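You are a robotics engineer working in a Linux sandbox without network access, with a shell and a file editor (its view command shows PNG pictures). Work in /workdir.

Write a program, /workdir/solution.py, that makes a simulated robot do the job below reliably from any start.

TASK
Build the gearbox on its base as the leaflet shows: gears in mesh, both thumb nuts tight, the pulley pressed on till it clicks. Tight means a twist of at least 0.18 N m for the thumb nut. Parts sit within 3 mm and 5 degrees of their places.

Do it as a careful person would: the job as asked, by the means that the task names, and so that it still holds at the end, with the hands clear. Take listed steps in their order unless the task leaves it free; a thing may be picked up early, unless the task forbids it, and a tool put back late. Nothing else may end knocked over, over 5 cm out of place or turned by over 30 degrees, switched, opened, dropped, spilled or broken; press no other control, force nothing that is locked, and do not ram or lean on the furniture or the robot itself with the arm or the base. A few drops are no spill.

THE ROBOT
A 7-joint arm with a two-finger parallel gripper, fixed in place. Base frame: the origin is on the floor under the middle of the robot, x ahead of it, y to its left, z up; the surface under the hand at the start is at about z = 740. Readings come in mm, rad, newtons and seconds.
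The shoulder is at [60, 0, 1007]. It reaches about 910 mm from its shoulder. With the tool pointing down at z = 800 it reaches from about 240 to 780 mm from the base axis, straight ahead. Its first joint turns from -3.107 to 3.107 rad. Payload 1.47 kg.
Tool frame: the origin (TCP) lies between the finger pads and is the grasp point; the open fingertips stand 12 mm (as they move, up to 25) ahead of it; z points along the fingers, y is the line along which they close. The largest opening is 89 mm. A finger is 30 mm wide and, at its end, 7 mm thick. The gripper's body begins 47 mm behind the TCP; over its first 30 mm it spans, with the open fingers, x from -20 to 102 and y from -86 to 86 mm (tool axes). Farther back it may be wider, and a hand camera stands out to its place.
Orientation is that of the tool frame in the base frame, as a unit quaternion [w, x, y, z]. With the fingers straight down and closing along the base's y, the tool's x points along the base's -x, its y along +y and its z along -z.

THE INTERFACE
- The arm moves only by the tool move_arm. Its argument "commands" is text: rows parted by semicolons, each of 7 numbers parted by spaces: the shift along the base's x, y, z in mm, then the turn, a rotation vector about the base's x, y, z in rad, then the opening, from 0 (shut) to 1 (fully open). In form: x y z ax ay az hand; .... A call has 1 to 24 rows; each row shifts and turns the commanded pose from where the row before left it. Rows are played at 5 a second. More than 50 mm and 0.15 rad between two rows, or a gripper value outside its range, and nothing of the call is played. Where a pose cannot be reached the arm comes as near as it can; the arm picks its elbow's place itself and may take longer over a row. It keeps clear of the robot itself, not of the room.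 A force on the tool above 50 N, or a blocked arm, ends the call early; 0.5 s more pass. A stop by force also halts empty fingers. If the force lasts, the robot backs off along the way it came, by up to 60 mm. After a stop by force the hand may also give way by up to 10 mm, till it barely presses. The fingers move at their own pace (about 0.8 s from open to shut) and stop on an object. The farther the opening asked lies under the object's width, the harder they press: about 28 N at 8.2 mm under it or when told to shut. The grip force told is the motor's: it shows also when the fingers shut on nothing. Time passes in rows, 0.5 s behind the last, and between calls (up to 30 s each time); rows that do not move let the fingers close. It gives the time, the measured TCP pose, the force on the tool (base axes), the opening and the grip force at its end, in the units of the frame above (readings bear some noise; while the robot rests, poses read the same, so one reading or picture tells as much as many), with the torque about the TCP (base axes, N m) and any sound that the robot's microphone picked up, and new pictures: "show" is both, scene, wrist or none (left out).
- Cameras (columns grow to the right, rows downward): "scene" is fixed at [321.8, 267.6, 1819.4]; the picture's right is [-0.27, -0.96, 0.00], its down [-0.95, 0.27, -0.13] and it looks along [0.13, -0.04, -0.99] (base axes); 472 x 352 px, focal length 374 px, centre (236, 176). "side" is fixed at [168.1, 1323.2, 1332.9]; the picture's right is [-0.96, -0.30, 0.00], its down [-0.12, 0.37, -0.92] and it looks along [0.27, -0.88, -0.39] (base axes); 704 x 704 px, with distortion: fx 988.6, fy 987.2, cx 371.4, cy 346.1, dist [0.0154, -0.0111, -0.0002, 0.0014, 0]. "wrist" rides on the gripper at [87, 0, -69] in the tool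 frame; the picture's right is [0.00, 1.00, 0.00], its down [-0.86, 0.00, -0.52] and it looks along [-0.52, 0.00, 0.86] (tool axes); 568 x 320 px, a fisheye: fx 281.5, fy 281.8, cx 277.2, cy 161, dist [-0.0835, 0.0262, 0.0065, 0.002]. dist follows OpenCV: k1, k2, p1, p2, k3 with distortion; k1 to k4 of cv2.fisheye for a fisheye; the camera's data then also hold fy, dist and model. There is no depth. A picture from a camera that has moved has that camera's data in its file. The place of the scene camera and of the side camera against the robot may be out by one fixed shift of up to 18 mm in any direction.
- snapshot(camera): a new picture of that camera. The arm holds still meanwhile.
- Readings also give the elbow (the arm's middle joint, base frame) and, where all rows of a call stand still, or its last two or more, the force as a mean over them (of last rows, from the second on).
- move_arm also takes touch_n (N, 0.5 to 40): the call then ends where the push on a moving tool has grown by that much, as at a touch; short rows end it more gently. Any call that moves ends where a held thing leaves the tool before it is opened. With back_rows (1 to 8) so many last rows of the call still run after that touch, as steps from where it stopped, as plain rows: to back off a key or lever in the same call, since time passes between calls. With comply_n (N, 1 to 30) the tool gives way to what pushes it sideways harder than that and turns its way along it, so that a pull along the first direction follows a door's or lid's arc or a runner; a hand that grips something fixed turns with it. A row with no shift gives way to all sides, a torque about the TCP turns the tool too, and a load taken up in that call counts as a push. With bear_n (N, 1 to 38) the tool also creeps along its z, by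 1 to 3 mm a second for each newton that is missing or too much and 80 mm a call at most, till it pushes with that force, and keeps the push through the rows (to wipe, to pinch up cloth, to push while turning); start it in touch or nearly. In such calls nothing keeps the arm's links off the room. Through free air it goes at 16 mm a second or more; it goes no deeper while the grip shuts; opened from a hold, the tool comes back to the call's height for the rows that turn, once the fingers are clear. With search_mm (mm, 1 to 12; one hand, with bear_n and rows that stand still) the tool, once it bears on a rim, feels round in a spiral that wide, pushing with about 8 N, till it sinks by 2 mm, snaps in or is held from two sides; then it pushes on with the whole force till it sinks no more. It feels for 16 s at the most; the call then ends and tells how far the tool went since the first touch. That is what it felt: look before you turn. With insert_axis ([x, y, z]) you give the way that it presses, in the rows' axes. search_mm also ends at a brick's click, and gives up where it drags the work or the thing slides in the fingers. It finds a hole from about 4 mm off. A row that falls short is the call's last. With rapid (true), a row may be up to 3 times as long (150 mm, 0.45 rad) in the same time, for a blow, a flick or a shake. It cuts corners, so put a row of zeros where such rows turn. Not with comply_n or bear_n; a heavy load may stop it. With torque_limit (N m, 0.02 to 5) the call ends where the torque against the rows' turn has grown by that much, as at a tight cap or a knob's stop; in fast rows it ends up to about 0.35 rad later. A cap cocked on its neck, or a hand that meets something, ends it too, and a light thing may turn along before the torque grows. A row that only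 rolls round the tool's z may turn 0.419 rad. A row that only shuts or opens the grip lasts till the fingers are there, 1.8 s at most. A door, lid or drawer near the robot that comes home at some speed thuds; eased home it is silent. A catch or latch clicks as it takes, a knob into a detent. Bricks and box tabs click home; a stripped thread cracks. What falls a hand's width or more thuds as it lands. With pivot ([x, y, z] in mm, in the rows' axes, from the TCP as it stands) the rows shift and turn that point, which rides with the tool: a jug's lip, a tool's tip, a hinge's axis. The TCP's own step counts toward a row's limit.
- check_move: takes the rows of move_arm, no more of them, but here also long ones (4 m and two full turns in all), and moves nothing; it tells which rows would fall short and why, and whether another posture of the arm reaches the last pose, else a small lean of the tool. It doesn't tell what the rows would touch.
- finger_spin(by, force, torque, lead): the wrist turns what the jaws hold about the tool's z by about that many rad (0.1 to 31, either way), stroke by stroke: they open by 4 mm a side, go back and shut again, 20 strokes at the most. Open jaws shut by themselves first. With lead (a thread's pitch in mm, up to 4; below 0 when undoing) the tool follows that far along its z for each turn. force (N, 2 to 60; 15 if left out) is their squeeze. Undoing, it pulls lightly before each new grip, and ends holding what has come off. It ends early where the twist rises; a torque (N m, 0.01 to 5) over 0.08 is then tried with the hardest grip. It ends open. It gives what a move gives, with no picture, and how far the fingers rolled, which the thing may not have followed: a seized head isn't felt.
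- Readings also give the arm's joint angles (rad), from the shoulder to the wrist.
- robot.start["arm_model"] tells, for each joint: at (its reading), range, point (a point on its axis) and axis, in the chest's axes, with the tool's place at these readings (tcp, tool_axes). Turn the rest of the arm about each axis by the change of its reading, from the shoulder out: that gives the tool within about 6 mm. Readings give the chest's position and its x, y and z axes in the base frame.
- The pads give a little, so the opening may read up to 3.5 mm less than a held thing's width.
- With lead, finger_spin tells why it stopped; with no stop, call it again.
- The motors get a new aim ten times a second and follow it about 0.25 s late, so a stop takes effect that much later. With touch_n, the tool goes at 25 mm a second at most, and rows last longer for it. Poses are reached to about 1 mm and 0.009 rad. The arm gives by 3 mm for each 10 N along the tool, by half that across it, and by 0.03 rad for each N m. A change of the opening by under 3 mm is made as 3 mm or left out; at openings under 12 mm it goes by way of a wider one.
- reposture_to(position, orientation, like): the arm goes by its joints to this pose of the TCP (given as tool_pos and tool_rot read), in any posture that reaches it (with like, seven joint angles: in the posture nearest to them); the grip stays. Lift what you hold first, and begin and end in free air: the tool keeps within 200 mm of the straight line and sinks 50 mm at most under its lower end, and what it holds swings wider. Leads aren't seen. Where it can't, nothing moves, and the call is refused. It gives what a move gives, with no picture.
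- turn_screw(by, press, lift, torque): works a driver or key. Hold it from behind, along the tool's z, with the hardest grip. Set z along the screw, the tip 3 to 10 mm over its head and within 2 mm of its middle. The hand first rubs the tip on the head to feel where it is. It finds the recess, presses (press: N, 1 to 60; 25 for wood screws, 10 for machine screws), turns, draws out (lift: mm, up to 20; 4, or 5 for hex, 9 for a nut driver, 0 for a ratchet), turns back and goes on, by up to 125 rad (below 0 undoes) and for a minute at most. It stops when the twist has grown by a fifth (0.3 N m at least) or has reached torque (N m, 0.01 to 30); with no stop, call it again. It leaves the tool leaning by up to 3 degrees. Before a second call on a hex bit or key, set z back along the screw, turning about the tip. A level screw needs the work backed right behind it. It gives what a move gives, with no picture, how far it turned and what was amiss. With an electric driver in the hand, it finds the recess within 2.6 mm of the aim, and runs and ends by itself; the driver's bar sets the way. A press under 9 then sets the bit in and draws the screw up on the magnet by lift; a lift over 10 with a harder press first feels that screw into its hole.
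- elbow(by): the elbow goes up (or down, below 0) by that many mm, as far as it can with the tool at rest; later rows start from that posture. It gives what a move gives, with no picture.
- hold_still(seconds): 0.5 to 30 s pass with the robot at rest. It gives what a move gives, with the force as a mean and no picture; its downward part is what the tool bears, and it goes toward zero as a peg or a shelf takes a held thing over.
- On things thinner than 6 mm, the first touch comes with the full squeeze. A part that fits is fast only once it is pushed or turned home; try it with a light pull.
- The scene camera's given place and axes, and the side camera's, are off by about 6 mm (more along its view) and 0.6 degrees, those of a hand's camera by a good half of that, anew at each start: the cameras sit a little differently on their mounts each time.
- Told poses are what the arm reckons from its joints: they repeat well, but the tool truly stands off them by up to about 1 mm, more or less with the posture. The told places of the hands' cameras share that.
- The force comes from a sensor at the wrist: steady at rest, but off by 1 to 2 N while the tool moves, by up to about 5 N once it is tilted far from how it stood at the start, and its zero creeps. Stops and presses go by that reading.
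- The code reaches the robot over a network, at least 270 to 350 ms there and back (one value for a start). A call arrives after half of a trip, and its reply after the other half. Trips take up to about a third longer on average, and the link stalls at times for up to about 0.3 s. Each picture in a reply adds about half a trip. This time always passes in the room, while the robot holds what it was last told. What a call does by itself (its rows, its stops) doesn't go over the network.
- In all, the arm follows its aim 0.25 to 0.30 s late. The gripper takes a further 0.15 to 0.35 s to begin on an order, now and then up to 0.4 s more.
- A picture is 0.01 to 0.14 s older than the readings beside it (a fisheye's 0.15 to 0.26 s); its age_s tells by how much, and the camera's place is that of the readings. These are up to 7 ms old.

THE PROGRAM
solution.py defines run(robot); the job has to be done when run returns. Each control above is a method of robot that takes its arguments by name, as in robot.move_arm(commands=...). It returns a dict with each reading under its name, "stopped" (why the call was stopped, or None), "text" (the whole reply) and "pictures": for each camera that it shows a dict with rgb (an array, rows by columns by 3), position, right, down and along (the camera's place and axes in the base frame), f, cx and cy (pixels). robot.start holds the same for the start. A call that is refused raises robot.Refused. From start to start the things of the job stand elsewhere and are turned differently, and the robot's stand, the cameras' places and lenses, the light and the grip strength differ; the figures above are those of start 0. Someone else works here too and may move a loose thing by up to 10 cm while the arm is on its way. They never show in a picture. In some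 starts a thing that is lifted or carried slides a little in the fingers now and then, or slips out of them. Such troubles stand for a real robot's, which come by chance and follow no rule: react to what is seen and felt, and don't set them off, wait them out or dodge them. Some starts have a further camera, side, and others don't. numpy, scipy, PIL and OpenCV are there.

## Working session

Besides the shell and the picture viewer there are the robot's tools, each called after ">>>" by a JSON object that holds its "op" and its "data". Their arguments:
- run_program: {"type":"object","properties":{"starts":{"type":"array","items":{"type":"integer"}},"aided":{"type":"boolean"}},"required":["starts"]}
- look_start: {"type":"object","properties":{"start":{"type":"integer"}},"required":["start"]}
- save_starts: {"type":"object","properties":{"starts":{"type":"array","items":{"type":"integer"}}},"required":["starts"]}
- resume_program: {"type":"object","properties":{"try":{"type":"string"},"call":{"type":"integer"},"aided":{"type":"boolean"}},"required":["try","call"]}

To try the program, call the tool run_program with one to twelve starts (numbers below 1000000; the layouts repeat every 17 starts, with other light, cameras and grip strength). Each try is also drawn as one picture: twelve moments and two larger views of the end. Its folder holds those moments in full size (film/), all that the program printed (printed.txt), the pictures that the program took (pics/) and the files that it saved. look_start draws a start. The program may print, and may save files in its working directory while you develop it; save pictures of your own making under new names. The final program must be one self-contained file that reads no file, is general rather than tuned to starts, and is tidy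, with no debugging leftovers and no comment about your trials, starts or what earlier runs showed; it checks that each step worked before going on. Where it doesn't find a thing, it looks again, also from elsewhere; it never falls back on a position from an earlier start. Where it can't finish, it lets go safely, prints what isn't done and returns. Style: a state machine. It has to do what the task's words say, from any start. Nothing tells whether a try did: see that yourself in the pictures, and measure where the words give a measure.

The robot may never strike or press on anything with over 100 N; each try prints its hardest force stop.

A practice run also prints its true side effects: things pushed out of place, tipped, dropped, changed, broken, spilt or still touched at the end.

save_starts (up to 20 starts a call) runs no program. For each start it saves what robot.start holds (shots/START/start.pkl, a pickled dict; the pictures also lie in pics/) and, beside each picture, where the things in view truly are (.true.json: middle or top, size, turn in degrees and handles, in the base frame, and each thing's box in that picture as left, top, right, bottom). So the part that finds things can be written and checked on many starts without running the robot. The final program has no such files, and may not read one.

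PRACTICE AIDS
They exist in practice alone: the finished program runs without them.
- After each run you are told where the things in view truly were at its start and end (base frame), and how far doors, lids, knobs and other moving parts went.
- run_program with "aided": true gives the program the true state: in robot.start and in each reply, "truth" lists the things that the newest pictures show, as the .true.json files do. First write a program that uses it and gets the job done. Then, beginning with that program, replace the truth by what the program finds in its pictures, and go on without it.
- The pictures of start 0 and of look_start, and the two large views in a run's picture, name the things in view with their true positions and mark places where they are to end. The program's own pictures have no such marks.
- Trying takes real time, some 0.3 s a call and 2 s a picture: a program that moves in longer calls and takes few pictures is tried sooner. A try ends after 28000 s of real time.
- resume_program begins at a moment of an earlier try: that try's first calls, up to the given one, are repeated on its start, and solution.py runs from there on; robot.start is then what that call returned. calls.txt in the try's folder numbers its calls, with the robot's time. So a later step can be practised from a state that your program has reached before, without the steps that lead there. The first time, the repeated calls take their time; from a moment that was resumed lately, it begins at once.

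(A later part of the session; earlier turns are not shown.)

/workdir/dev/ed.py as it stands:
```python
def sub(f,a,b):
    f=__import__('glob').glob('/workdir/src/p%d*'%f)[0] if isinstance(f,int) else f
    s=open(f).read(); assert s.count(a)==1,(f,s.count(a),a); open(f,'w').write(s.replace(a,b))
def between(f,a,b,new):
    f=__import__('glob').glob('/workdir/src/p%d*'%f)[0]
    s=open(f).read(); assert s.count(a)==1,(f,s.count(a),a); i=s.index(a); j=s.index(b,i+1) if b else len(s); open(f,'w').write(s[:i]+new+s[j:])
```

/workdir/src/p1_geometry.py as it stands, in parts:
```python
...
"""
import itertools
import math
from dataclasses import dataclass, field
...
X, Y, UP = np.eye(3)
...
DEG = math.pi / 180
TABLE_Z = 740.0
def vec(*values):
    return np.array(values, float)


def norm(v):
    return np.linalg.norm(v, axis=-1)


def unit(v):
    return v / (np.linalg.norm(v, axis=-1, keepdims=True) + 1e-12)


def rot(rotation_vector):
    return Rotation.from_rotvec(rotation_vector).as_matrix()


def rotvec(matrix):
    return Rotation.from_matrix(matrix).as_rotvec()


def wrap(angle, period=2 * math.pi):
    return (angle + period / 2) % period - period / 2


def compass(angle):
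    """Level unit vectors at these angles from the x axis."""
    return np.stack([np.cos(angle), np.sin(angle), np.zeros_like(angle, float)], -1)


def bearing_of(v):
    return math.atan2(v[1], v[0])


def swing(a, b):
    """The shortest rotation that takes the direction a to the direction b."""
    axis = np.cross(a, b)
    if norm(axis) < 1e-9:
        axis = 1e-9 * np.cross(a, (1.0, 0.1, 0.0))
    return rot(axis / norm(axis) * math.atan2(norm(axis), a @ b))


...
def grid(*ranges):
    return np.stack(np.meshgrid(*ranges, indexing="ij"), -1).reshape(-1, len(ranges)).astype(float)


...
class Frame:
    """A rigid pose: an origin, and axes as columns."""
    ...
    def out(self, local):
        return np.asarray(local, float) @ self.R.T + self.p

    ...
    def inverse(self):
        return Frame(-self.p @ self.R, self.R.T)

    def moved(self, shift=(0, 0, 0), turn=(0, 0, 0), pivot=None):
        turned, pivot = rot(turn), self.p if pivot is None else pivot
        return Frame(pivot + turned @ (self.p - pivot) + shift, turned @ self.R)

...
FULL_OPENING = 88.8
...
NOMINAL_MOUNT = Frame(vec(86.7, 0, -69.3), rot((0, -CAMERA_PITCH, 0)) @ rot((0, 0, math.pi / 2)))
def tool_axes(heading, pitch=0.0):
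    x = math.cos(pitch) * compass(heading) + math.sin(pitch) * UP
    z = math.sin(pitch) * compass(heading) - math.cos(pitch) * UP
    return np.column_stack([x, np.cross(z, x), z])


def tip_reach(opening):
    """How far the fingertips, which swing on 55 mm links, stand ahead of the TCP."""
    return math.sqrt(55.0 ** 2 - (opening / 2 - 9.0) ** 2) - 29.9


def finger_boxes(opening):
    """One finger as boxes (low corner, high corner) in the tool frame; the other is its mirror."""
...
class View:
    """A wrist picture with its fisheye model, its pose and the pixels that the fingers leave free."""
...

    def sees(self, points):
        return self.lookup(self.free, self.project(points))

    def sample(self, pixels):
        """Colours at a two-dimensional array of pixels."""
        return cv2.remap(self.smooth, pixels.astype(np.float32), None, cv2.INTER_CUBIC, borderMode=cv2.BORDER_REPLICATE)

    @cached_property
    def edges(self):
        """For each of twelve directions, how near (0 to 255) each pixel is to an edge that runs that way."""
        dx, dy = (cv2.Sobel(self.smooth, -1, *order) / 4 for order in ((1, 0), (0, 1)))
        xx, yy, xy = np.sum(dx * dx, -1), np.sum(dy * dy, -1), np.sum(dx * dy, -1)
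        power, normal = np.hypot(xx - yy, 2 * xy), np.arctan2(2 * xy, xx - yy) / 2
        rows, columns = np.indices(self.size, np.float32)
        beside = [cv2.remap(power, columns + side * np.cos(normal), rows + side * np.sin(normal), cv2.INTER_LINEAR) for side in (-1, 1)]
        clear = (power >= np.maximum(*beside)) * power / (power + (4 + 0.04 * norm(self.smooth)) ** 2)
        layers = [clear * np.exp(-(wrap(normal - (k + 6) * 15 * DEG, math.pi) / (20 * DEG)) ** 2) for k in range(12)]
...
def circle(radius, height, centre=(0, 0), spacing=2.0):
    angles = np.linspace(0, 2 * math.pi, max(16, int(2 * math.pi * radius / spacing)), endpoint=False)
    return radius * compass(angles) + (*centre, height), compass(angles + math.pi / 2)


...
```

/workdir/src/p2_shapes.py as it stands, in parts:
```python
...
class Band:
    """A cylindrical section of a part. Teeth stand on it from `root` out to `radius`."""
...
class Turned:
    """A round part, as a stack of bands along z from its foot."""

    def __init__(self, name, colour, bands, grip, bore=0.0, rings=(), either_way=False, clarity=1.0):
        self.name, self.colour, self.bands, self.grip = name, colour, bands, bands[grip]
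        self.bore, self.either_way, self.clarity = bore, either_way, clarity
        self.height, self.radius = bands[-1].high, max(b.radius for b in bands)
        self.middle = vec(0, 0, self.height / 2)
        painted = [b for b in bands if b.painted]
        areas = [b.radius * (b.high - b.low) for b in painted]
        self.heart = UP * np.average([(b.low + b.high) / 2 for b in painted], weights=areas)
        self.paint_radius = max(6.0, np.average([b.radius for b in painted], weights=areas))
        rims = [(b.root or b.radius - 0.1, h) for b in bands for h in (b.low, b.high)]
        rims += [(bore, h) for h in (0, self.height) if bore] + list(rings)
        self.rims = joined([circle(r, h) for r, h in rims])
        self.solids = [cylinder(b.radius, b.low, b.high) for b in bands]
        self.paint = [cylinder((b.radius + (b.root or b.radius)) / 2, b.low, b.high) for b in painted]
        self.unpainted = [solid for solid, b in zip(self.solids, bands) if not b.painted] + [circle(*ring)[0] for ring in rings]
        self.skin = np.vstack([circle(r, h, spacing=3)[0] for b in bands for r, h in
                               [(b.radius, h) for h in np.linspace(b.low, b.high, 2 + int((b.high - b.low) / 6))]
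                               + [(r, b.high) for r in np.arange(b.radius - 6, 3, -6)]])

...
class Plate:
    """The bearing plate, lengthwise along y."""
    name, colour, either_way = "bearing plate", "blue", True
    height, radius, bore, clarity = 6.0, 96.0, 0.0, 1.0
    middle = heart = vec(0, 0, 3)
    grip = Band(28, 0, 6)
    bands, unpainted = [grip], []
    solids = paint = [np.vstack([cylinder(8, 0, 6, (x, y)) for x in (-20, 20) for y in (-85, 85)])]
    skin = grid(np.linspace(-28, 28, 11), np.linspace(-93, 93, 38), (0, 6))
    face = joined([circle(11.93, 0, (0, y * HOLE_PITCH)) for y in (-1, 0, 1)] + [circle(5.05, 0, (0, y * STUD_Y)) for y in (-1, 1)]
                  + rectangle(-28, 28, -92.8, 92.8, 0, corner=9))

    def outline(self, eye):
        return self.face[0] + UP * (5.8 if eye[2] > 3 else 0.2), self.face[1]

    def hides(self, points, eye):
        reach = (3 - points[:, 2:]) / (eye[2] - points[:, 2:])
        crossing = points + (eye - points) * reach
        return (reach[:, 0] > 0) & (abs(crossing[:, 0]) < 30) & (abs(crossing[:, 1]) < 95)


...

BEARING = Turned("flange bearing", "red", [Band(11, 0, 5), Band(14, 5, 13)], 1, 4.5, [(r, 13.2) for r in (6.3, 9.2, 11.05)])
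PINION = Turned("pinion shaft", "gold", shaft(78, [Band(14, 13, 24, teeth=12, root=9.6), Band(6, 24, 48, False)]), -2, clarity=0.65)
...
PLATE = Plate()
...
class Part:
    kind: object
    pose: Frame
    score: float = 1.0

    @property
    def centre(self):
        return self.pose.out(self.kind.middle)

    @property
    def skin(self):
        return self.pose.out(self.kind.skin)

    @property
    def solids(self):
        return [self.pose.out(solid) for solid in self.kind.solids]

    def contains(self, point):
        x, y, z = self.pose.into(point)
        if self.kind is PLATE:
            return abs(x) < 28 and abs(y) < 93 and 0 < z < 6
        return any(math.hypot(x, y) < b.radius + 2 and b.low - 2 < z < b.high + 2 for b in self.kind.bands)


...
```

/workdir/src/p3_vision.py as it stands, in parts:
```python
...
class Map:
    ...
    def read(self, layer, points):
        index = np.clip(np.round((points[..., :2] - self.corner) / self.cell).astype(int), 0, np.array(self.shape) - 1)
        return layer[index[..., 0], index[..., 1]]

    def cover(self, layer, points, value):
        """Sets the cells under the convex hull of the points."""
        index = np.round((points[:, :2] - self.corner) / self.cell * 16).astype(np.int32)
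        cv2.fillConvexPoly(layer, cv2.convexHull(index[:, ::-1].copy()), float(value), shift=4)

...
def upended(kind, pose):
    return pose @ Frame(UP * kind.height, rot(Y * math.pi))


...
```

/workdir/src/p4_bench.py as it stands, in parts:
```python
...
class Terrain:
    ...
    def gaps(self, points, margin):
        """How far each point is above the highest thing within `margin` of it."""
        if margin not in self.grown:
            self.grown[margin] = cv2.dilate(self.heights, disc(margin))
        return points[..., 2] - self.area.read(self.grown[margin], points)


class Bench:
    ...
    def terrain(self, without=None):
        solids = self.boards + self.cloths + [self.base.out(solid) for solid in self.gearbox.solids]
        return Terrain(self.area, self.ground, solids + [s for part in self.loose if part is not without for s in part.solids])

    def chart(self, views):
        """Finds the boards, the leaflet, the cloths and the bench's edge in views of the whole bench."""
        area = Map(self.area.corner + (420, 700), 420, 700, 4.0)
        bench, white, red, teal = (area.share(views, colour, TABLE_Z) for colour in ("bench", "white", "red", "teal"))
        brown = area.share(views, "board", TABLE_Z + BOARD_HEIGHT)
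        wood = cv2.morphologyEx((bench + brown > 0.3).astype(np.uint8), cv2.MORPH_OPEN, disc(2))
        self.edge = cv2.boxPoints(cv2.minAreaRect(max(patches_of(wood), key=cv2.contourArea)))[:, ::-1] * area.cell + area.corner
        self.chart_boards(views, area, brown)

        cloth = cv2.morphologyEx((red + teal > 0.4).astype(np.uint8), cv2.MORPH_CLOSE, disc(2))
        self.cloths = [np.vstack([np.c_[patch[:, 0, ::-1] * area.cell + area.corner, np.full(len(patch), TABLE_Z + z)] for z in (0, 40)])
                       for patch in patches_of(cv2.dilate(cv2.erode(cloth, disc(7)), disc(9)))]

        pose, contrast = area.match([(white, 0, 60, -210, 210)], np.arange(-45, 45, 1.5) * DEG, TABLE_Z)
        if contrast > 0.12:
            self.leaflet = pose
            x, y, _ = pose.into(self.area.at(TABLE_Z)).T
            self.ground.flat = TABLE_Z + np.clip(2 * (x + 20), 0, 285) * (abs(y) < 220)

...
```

```bash
cd /workdir && cat > src/p5_arm.py <<'EOF'


# ---------------------------------------------------------------- moving the arm

SHOULDER = vec(60, 0, 1007)
UPPER_ARM, FOREARM, FOREARM_KINK = 297.7, 351.2, 12.75 * DEG
WRIST_OFFSET, TOOL_LENGTH = 76.0, 247.0


class Dropped(Exception):
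    """The part has left the fingers."""


class Bumped(Exception):
    """The arm was stopped where the way should have been free."""


def azimuth(point):
    return bearing_of(point - SHOULDER)


def heading_of(pose):
    """The tool's heading, counted so that the last joint stays away from its ends."""
    outward = azimuth(pose.p)
    return outward + wrap(bearing_of(swing(pose.axis, -UP) @ pose.R[:, 0]) - outward)


def wrist_posture(p, R):
    """For tool poses and a raised elbow: the wrist's place from the shoulder and its three angles."""
    x, y, z = np.moveaxis(R, -1, 0)
    flange = p - TOOL_LENGTH * z - SHOULDER
    forearm = unit(flange * (1, 1, 0))
    for _ in range(6):
        offset = unit(forearm - z * dot(forearm, z)[..., None])
        wrist = flange - WRIST_OFFSET * offset
        span, outward = norm(wrist)[..., None], unit(wrist * (1, 1, 0))
        fold = np.arccos(np.clip((FOREARM ** 2 + span ** 2 - UPPER_ARM ** 2) / (2 * FOREARM * span), -1, 1))
        slope = np.arcsin(wrist[..., 2:] / span) - fold - FOREARM_KINK
        forearm = np.cos(slope) * outward + np.sin(slope) * UP
    side = np.cross(UP, outward)
    return (wrist, np.arctan2(dot(z, side), dot(z, np.cross(side, forearm))), np.arccos(np.clip(dot(forearm, z), -1, 1)),
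            np.arctan2(-dot(offset, y), dot(offset, x)))


def strain(p, R):
    """How awkward tool poses are: 0 when easy, infinite when out of reach or near a flip of the wrist."""
    wrist, twist, bend, roll = wrist_posture(p, R)
    excess = np.maximum([(norm(wrist) - 605) / 27, (280 - norm(wrist)) / 55, (abs(twist) / DEG - 50) / 35,
                         (42 - bend / DEG) / 18, (abs(roll) / DEG - 110) / 35], 0)
    return np.where(excess.max(0) < 1, np.sum(excess ** 2, 0), math.inf)


class Arm:
    """Turns goal poses into rows, and keeps track of the pose that the motors were last told."""

    def __init__(self, robot):
        self.robot, self.mount = robot, NOMINAL_MOUNT
        self.load_width = None
        self.adopt(robot.start)

    def note(self, reply):
        self.reply = reply
        self.pose = Frame(vec(*reply["tool_pos"]), Rotation.from_quat(np.roll(reply["tool_rot"], -1)).as_matrix())
        self.opening = float(reply["opening"])
        self.force = vec(*reply["contact_force"])

    def adopt(self, reply):
        """Takes over from wherever one of the robot's own motions has left the arm."""
        self.note(reply)
        self.aim, self.grip, self.heading = self.pose, self.opening, heading_of(self.pose)

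    def view(self):
        reply = self.reply if self.reply.get("pictures") else self.robot.snapshot(camera="wrist")
        picture = reply["pictures"]["wrist"]
        axes = Rotation.from_matrix(np.column_stack([picture[k] for k in ("right", "down", "along")])).as_matrix()
        return View(picture, Frame(self.pose.p, axes @ NOMINAL_MOUNT.R.T), self.opening, self.mount)

    def path(self, goals, step=40.0):
        """Poses, with their headings, at most one row apart from the aim through the goals."""
        poses = [(self.aim, self.heading)]
        for goal in goals:
            start, heading = poses[-1]
            a = np.r_[start.p, rotvec(swing(-UP, start.axis)), heading]
            b = np.r_[goal.p, rotvec(swing(-UP, goal.axis)), heading_of(goal)]
            count = max(1, math.ceil(norm((b - a)[:3]) / step), math.ceil((norm((b - a)[3:6]) + abs(b - a)[6]) / 0.14))
            for x in np.linspace(a, b, count + 1)[1:]:
                poses.append((Frame(x[:3], rot(x[3:6]) @ tool_axes(x[6])), x[6]))
        return poses

    def rows(self, poses):
        grip = float(np.clip(self.grip / FULL_OPENING, 0, 1))
        return "; ".join(" ".join(f"{v:.5f}" for v in (*(b.p - a.p), *rotvec(b.R @ a.R.T), grip))
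                         for (a, _), (b, _) in zip(poses, poses[1:]))

    def move(self, *goals, grip=None, step=40.0, rest=0, look=False, **options):
        """Goes through the goals; with a force option, tells whether it got to the end without a stop."""
        self.grip = self.grip if grip is None else grip
        poses = self.path(goals, step)
        poses += poses[-1:] * max(rest, 2 * look, not goals)
        for first in range(0, len(poses) - 1, 24):
            leg = poses[first:first + 25]
            show = "wrist" if look and first + 25 >= len(poses) else "none"
            self.note(self.robot.move_arm(commands=self.rows(leg), show=show, **options))
            self.aim, self.heading = leg[-1]
            stopped = self.reply["stopped"]
            if stopped or norm(self.force) < 4:
                self.resync(1.0 if stopped or norm(self.pose.p - self.aim.p) > 2 else 0.3)
            if self.load_width and self.opening < self.load_width - 3:
                raise Dropped
            if stopped and not options:
                raise Bumped
            if stopped:
                return False
        return True

    def resync(self, gain=1.0):
        self.aim = self.aim.moved(gain * (self.pose.p - self.aim.p), gain * rotvec(self.pose.R @ self.aim.R.T))
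        self.heading += wrap(heading_of(self.aim) - self.heading)

    def is_twisted(self):
        joints = self.reply["joint angles"]
        return abs(joints[2]) > 0.7 or abs(joints[4]) > 1.6 or joints[5] < 0

    def straighten(self):
        """Brings the elbow up and the wrist to its plain posture; the tool has to be high in free air."""
        wrist, *angles = wrist_posture(self.pose.p, self.pose.R)
        like = [azimuth(wrist + SHOULDER), 0.0, 0.0, 1.5, *map(float, angles)]
        with contextlib.suppress(self.robot.Refused):
            self.adopt(self.robot.reposture_to(position=list(self.reply["tool_pos"]), orientation=list(self.reply["tool_rot"]), like=like))
EOF
cat > src/p6_plan.py <<'EOF'


# ---------------------------------------------------------------- planning grips and ways

VIEW_HEIGHT = 235.0
SPINS = np.array([rot(UP * angle * DEG) for angle in range(0, 360, 10)])
PICK_ROOMS = ((5.0, 5, 0.0), (3.0, 3, 0.8), (2.0, 1, 3.0))  # play inside the fingers, margin around them, cost
PLACE_ROOMS = ((4.0, 4, 0.0), (2.5, 2, 0.8))


def box_skin(box, spacing):
    points = grid(*(np.linspace(low, high, 1 + math.ceil((high - low) / s)) for low, high, s in zip(*box, spacing)))
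    return points[np.any((points == box[0]) | (points == box[1]), 1)]


BODY = np.vstack([box_skin(box, (13, 13, 25)) for box in (
    ((-25, -52, -83), (25, 52, -47)), ((-37, -52, -152), (37, 52, -83)), ((-55, -18, -119), (-37, 18, -83)),
    ((75, -13, -100), (108, 13, -68)), ((37, -6, -122), (75, 6, -92)))]
    + [circle(radius, z, spacing=14)[0] for radius, z in ((53, -175), (60, -200), (75, -230), (75, -260), (75, -290))])


@lru_cache(maxsize=64)
def finger_points(opening):
    boxes = finger_boxes(opening)
    points = np.vstack([box_skin(box, (5.4, 7, 10)) for box in boxes[:2]] + [box_skin(box, (10, 9, 16)) for box in boxes[2:]])
    return np.vstack([points, points * (1, -1, 1)])


def headroom(terrain, p, R, opening, margin):
    """How far tool poses could sink before the hand comes too close to something."""
    fingers, body = (p[..., None, :] + points @ np.swapaxes(R, -1, -2) for points in (finger_points(opening), BODY))
    return np.minimum(terrain.gaps(fingers, margin).min(-1) - 1.2, terrain.gaps(body, 8).min(-1) - 4)


@dataclass(eq=False)
class Grip:
    """A way to hold a part: its pose in the tool frame and its width between the pads."""
    held: Frame
    width: float
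    cost: float = 0.0


@dataclass(eq=False)
class Goal:
    """A pose that a part has or is to have; it may be let go up to `drop` above it."""
    pose: Frame
    easy_tilt: float
    rooms: tuple = PLACE_ROOMS
    cost: float = 0.0
    drop: float = 0.0
    final: bool = False


@dataclass(eq=False)
class Reach:
    """A tool pose that has a gripped part at a goal, and the opening that there is room for."""
    goal: Goal
    tool: Frame
    opening: float
    drop: float
    cost: float


def contact(band, held, width):
    """The points, 0.5 mm apart, where a band's axis runs between the pads well clear of their edges."""
    line = held.out(grid((-2, 2), [0], np.arange(band.low + 0.25, band.high, 0.5))).reshape(2, -1, 3)
    return line.mean(0)[np.all((abs(line[..., 0]) < 15) & (abs(tip_reach(width) - 18 - line[..., 2]) < 18), 0)]


@lru_cache(maxsize=None)
def grips_for(kind):
    """The firm grips on a part's bands, with the fingers at any slant to its axis, and from end to end."""
    grips = {}
    slants = [sign * s * DEG for s in (0, 10, 20, 30, 45, 60, 75, 90, 105, 120, 135, 150, 165, 180) for sign in (1, -1)]
    for band in (b for b in kind.bands if b.high - b.low >= 6):
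        width, length = 2 * band.radius, band.high - band.low
        wider = kind.skin[(norm(kind.skin[:, :2]) > band.radius + 0.3) & (kind is not PLATE)]
        anchors = np.linspace(band.low + 3, band.high - 3, math.ceil(length / 7))
        for slant, anchor, x, depth in itertools.product(slants, anchors, (0, -6, 6, -11, 11), (1.5, 3, 4.5, 6, 9)):
            R = rot(Y * (math.pi + slant))
            held = Frame(vec(x, 0, tip_reach(width) - depth) - anchor * R[:, 2], R)
            line, others = contact(band, held, width), held.out(wider)
            fouled = np.any((abs(others[:, 1]) > band.radius) & (abs(others[:, 0]) < 17.5) & (others[:, 2] < tip_reach(width) + 1.2))
            if len(line) >= 7 and not fouled and held.out(kind.skin)[:, 2].min() > -30:
                cost = 16 / min(len(line), 44) + 0.7 * (line[:, 0].mean() / 10) ** 2 + 0.3 / (tip_reach(width) - line[:, 2].min())
                grips[(round(slant / DEG) % 360, *np.round(held.p))] = Grip(held, width, cost)
    endwise = [Grip(Frame(vec(x, kind.height / 2, tip_reach(kind.height) - 2.5), rot(X * math.pi / 2)), kind.height, 4.0)
               for x in (0, -11, 11) if kind is not PLATE]
    return list(grips.values()) + endwise


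def best_reach(kind, grip, goal, terrain, limit=math.inf):
    """The cheapest turn about the part's axis that has the hand clear of everything; None if over the limit."""
    R = goal.pose.R @ (SPINS[9::18] if kind is PLATE and not goal.final else SPINS[:1] if kind is PLATE else SPINS) @ grip.held.R.T
    p = goal.pose.p - R @ grip.held.p
    tilt, roll = np.arccos(np.clip(-R[:, 2, 2], -1, 1)), np.arcsin(np.clip(R[:, 2, 1], -1, 1))
    cost = goal.cost + np.where(tilt < 70 * DEG, (tilt / goal.easy_tilt) ** 2 + (roll / 0.45) ** 2, math.inf)
    if goal.final:
        cost += 0.6 * (R[:, :, 1] @ goal.pose.R[:, 1]) ** 2
    if cost.min() < limit:
        cost += strain(p, R)
    best = None
    for play, margin, squeeze in goal.rooms:
        turns = np.flatnonzero(cost + squeeze < limit)
        if len(turns):
            opening = min(grip.width + 2 * play, FULL_OPENING)
            spare = headroom(terrain, p[turns] + R[turns, :, 2] * max(0, tip_reach(grip.width) - tip_reach(opening)), R[turns], opening, margin)
            drop = np.maximum(-spare, 0)
            total = np.where(drop <= goal.drop, cost[turns] + squeeze + 0.3 * np.sqrt(drop), math.inf)
            i = total.argmin()
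            if total[i] < limit:
                best, limit = Reach(goal, Frame(p[turns[i]], R[turns[i]]), opening, drop[i], total[i]), total[i]
    return best


def best_place(kind, grip, goals, terrain, limit=math.inf):
    best = None
    for goal in goals:
        if least_cost(grip, goal) < limit:
            best = best_reach(kind, grip, goal, terrain, limit) or best
            limit = best.cost if best else limit
    return best


def least_cost(grip, goal):
    return goal.cost + ((goal.pose.tilt + grip.held.tilt - math.pi) / goal.easy_tilt) ** 2


@dataclass(eq=False)
class Plan:
    part: Part
    grip: Grip
    pick: Reach
    place: Reach
    cost: float


def plan_transfer(part, goals, terrain):
    """The cheapest way to pick the part up and bring it to one of the goals, or None."""
    start = Goal(part.pose, 35 * DEG, PICK_ROOMS)
    best, limit = None, 30.0
    ranked = [(grip.cost + least_cost(grip, start), min(least_cost(grip, goal) for goal in goals), grip) for grip in grips_for(part.kind)]
    for before, after, grip in sorted(ranked, key=lambda entry: entry[0] + entry[1]):
        if before + after > limit - 0.05:
            break
        pick = best_reach(part.kind, grip, start, terrain, limit - grip.cost - after)
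        place = pick and best_place(part.kind, Grip(pick.tool.inverse() @ part.pose, grip.width), goals, terrain, limit - grip.cost - pick.cost)
        if place:
            limit = grip.cost + pick.cost + place.cost
            best = Plan(part, grip, pick, place, limit)
    return best


def resting_goals(part, spots):
    """Poses in which to leave a part at these spots for a better grip: upright or nearly, or else lying."""
    kind = part.kind
    toppling = math.atan2(kind.bands[0].radius, kind.middle[2])
    tilts = [(0.0, 5.0)] * (toppling > 0.2) + [(min(0.55 * toppling, 0.5), 5.5)] * (toppling > 0.5) + [(math.pi / 2, 11.0)]
    goals = []
    for spot, (tilt, cost) in itertools.product(spots, tilts[:1] if kind is PLATE else tilts):
        for direction in np.arange(8 if tilt else 1) * math.pi / 4:
            R = rot(tilt * compass(direction))
            pose = Frame(spot - (R @ kind.middle) * (1, 1, 0) - UP * (kind.skin @ R[2]).min(), R)
            goals += [Goal(way, 45 * DEG, cost=cost) for way in both_ways(kind, pose)]
    return goals


def both_ways(kind, pose):
    return [pose, upended(kind, pose)] if kind.either_way and kind is not PLATE and pose.tilt < 1.5 else [pose]


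def viewpoint(terrain, spot, heading):
    """A tool pose close to this heading with the camera over the spot, or as near to it as there is room."""
    options = grid(np.arange(0, 301, 30), np.arange(-180, 180, 15) * DEG, vec(20, 35) * DEG)
    R = np.array([tool_axes(heading + turn, pitch) for _, turn, pitch in options])
    p = vec(*spot[:2], TABLE_Z + VIEW_HEIGHT) + np.outer(options[:, 0], unit(vec(480 - spot[0], -spot[1], 0))) - R @ NOMINAL_MOUNT.p
    cost = abs(options) @ (1 / 25, 1, 2) + strain(p, R) + 100 * (headroom(terrain, p, R, FULL_OPENING, 8) < 8)
    return Frame(p[cost.argmin()], R[cost.argmin()])


def way_over(terrain, arm, goal, cloud, floor):
    """Poses that take these points of the tool frame straight up, over everything and down to the goal."""
    level = [pose for pose, _ in arm.path([Frame(vec(*goal.p[:2], arm.aim.p[2]), goal.R)], 30)]
    points = np.array([pose.out(cloud) for pose in level])
    rise = np.maximum(15 - terrain.gaps(points, 20), floor - points[..., 2]).max(1)
    rise = np.maximum.reduce([rise, np.r_[0, rise[:-1]], np.r_[rise[1:], goal.p[2] - arm.aim.p[2]]])
    rise = np.minimum(np.maximum.accumulate(rise), np.maximum.accumulate(rise[::-1])[::-1])
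    way = [pose.moved(UP * up) for pose, up in zip(level, rise)]
    return way[:1] * int(rise[0] > 5) + way + way[-1:] * int(way[-1].p[2] > goal.p[2] + 5) + [goal]
EOF
cd dev; python3 - <<'EOF'
from ed import *
sub(1,"import itertools\n","import contextlib\nimport itertools\n")
sub(1,"def rot(rotation_vector):","def dot(a, b):\n    return np.sum(a * b, -1)\n\n\ndef rot(rotation_vector):")
sub(1,'''    @property
    def tilt(self):''','''    @cached_property
    def tilt(self):''')
sub(2,"def __init__(self, name, colour, bands, grip, bore","def __init__(self, name, colour, bands, bore")
sub(2,"self.name, self.colour, self.bands, self.grip = name, colour, bands, bands[grip]","self.name, self.colour, self.bands = name, colour, bands")
sub(2,"    grip = Band(28, 0, 6)\n    bands, unpainted = [grip], []\n","    bands, unpainted = [Band(28, 0, 6)], []\n")
import re
s=open('/workdir/src/p2_shapes.py').read()
s='\n'.join(re.sub(r'(\]|\)), (-2|0|1), ',r'\1, ',l,count=1) if ' = Turned(' in l else l for l in s.split('\n'))
open('/workdir/src/p2_shapes.py','w').write(s)
sub(4,'''    def chart(self''','''    def roomy_spots(self, terrain):
        """Two spots of bare bench near the base that have much room around them."""
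        clear = np.zeros(self.area.shape, np.uint8)
        self.area.cover(clear, self.edge, 1)
        room = cv2.distanceTransform(clear * (terrain.heights < TABLE_Z + 1), cv2.DIST_L2, 3)
        cells = grid(np.arange(-200, 151, 10), np.arange(-400, 401, 10), [0]) + (*self.base.p[:2], TABLE_Z)
        merit = np.minimum(self.area.read(room, cells), 70) - 0.1 * norm(cells - self.base.out((-60, 0, 0)))
        first = cells[merit.argmax()]
        return first, cells[np.argmax(merit - 100 * (norm(cells - first) < 70))]

    def chart(self''')
EOF
grep -n "= Turned(" ../src/p2_shapes.py
```

```text
95:BEARING = Turned("flange bearing", "red", [Band(11, 0, 5), Band(14, 5, 13)], 4.5, [(r, 13.2) for r in (6.3, 9.2, 11.05)])
96:PINION = Turned("pinion shaft", "gold", shaft(78, [Band(14, 13, 24, teeth=12, root=9.6), Band(6, 24, 48, False)]), clarity=0.65)
97:PLAIN_SHAFT = Turned("plain shaft", "steel", shaft(70, [Band(7, 12, 13.8)], True), clarity=0.85)
98:HEX_SHAFT = Turned("hex shaft", "black", shaft(84, [Band(8.5, 12, 13.8), Band(5.5, 13.8, 39.7)], True), clarity=0.8)
99:WIDE_SPACER = Turned("wide spacer", "green", [Band(9, 0, 12)], 7.0, either_way=True)
100:NARROW_SPACER = Turned("narrow spacer", "gold", [Band(7, 0, 12)], 4.3, either_way=True)
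101:DOUBLE_GEAR = Turned("double gear", "white", [Band(28, 0, 10, teeth=26, root=23.1), Band(14, 10, 24, teeth=12, root=9.1)], 4.2)
102:OUTPUT_GEAR = Turned("output gear", "orange", [Band(28, 0, 10, teeth=26, root=23.1), Band(11, 10, 24)], 5.8)
103:STANDOFF = Turned("long standoff", "steel", [Band(7, 0, 48)], 4.3, either_way=True)
104:NUT = Turned("thumb nut", "gold", [Band(8.5, 0, 5), Band(14.1, 5, 15)], 4.45)
105:PULLEY = Turned("pulley", "black", [Band(16, 0, 15)], 4.6, either_way=True)
```

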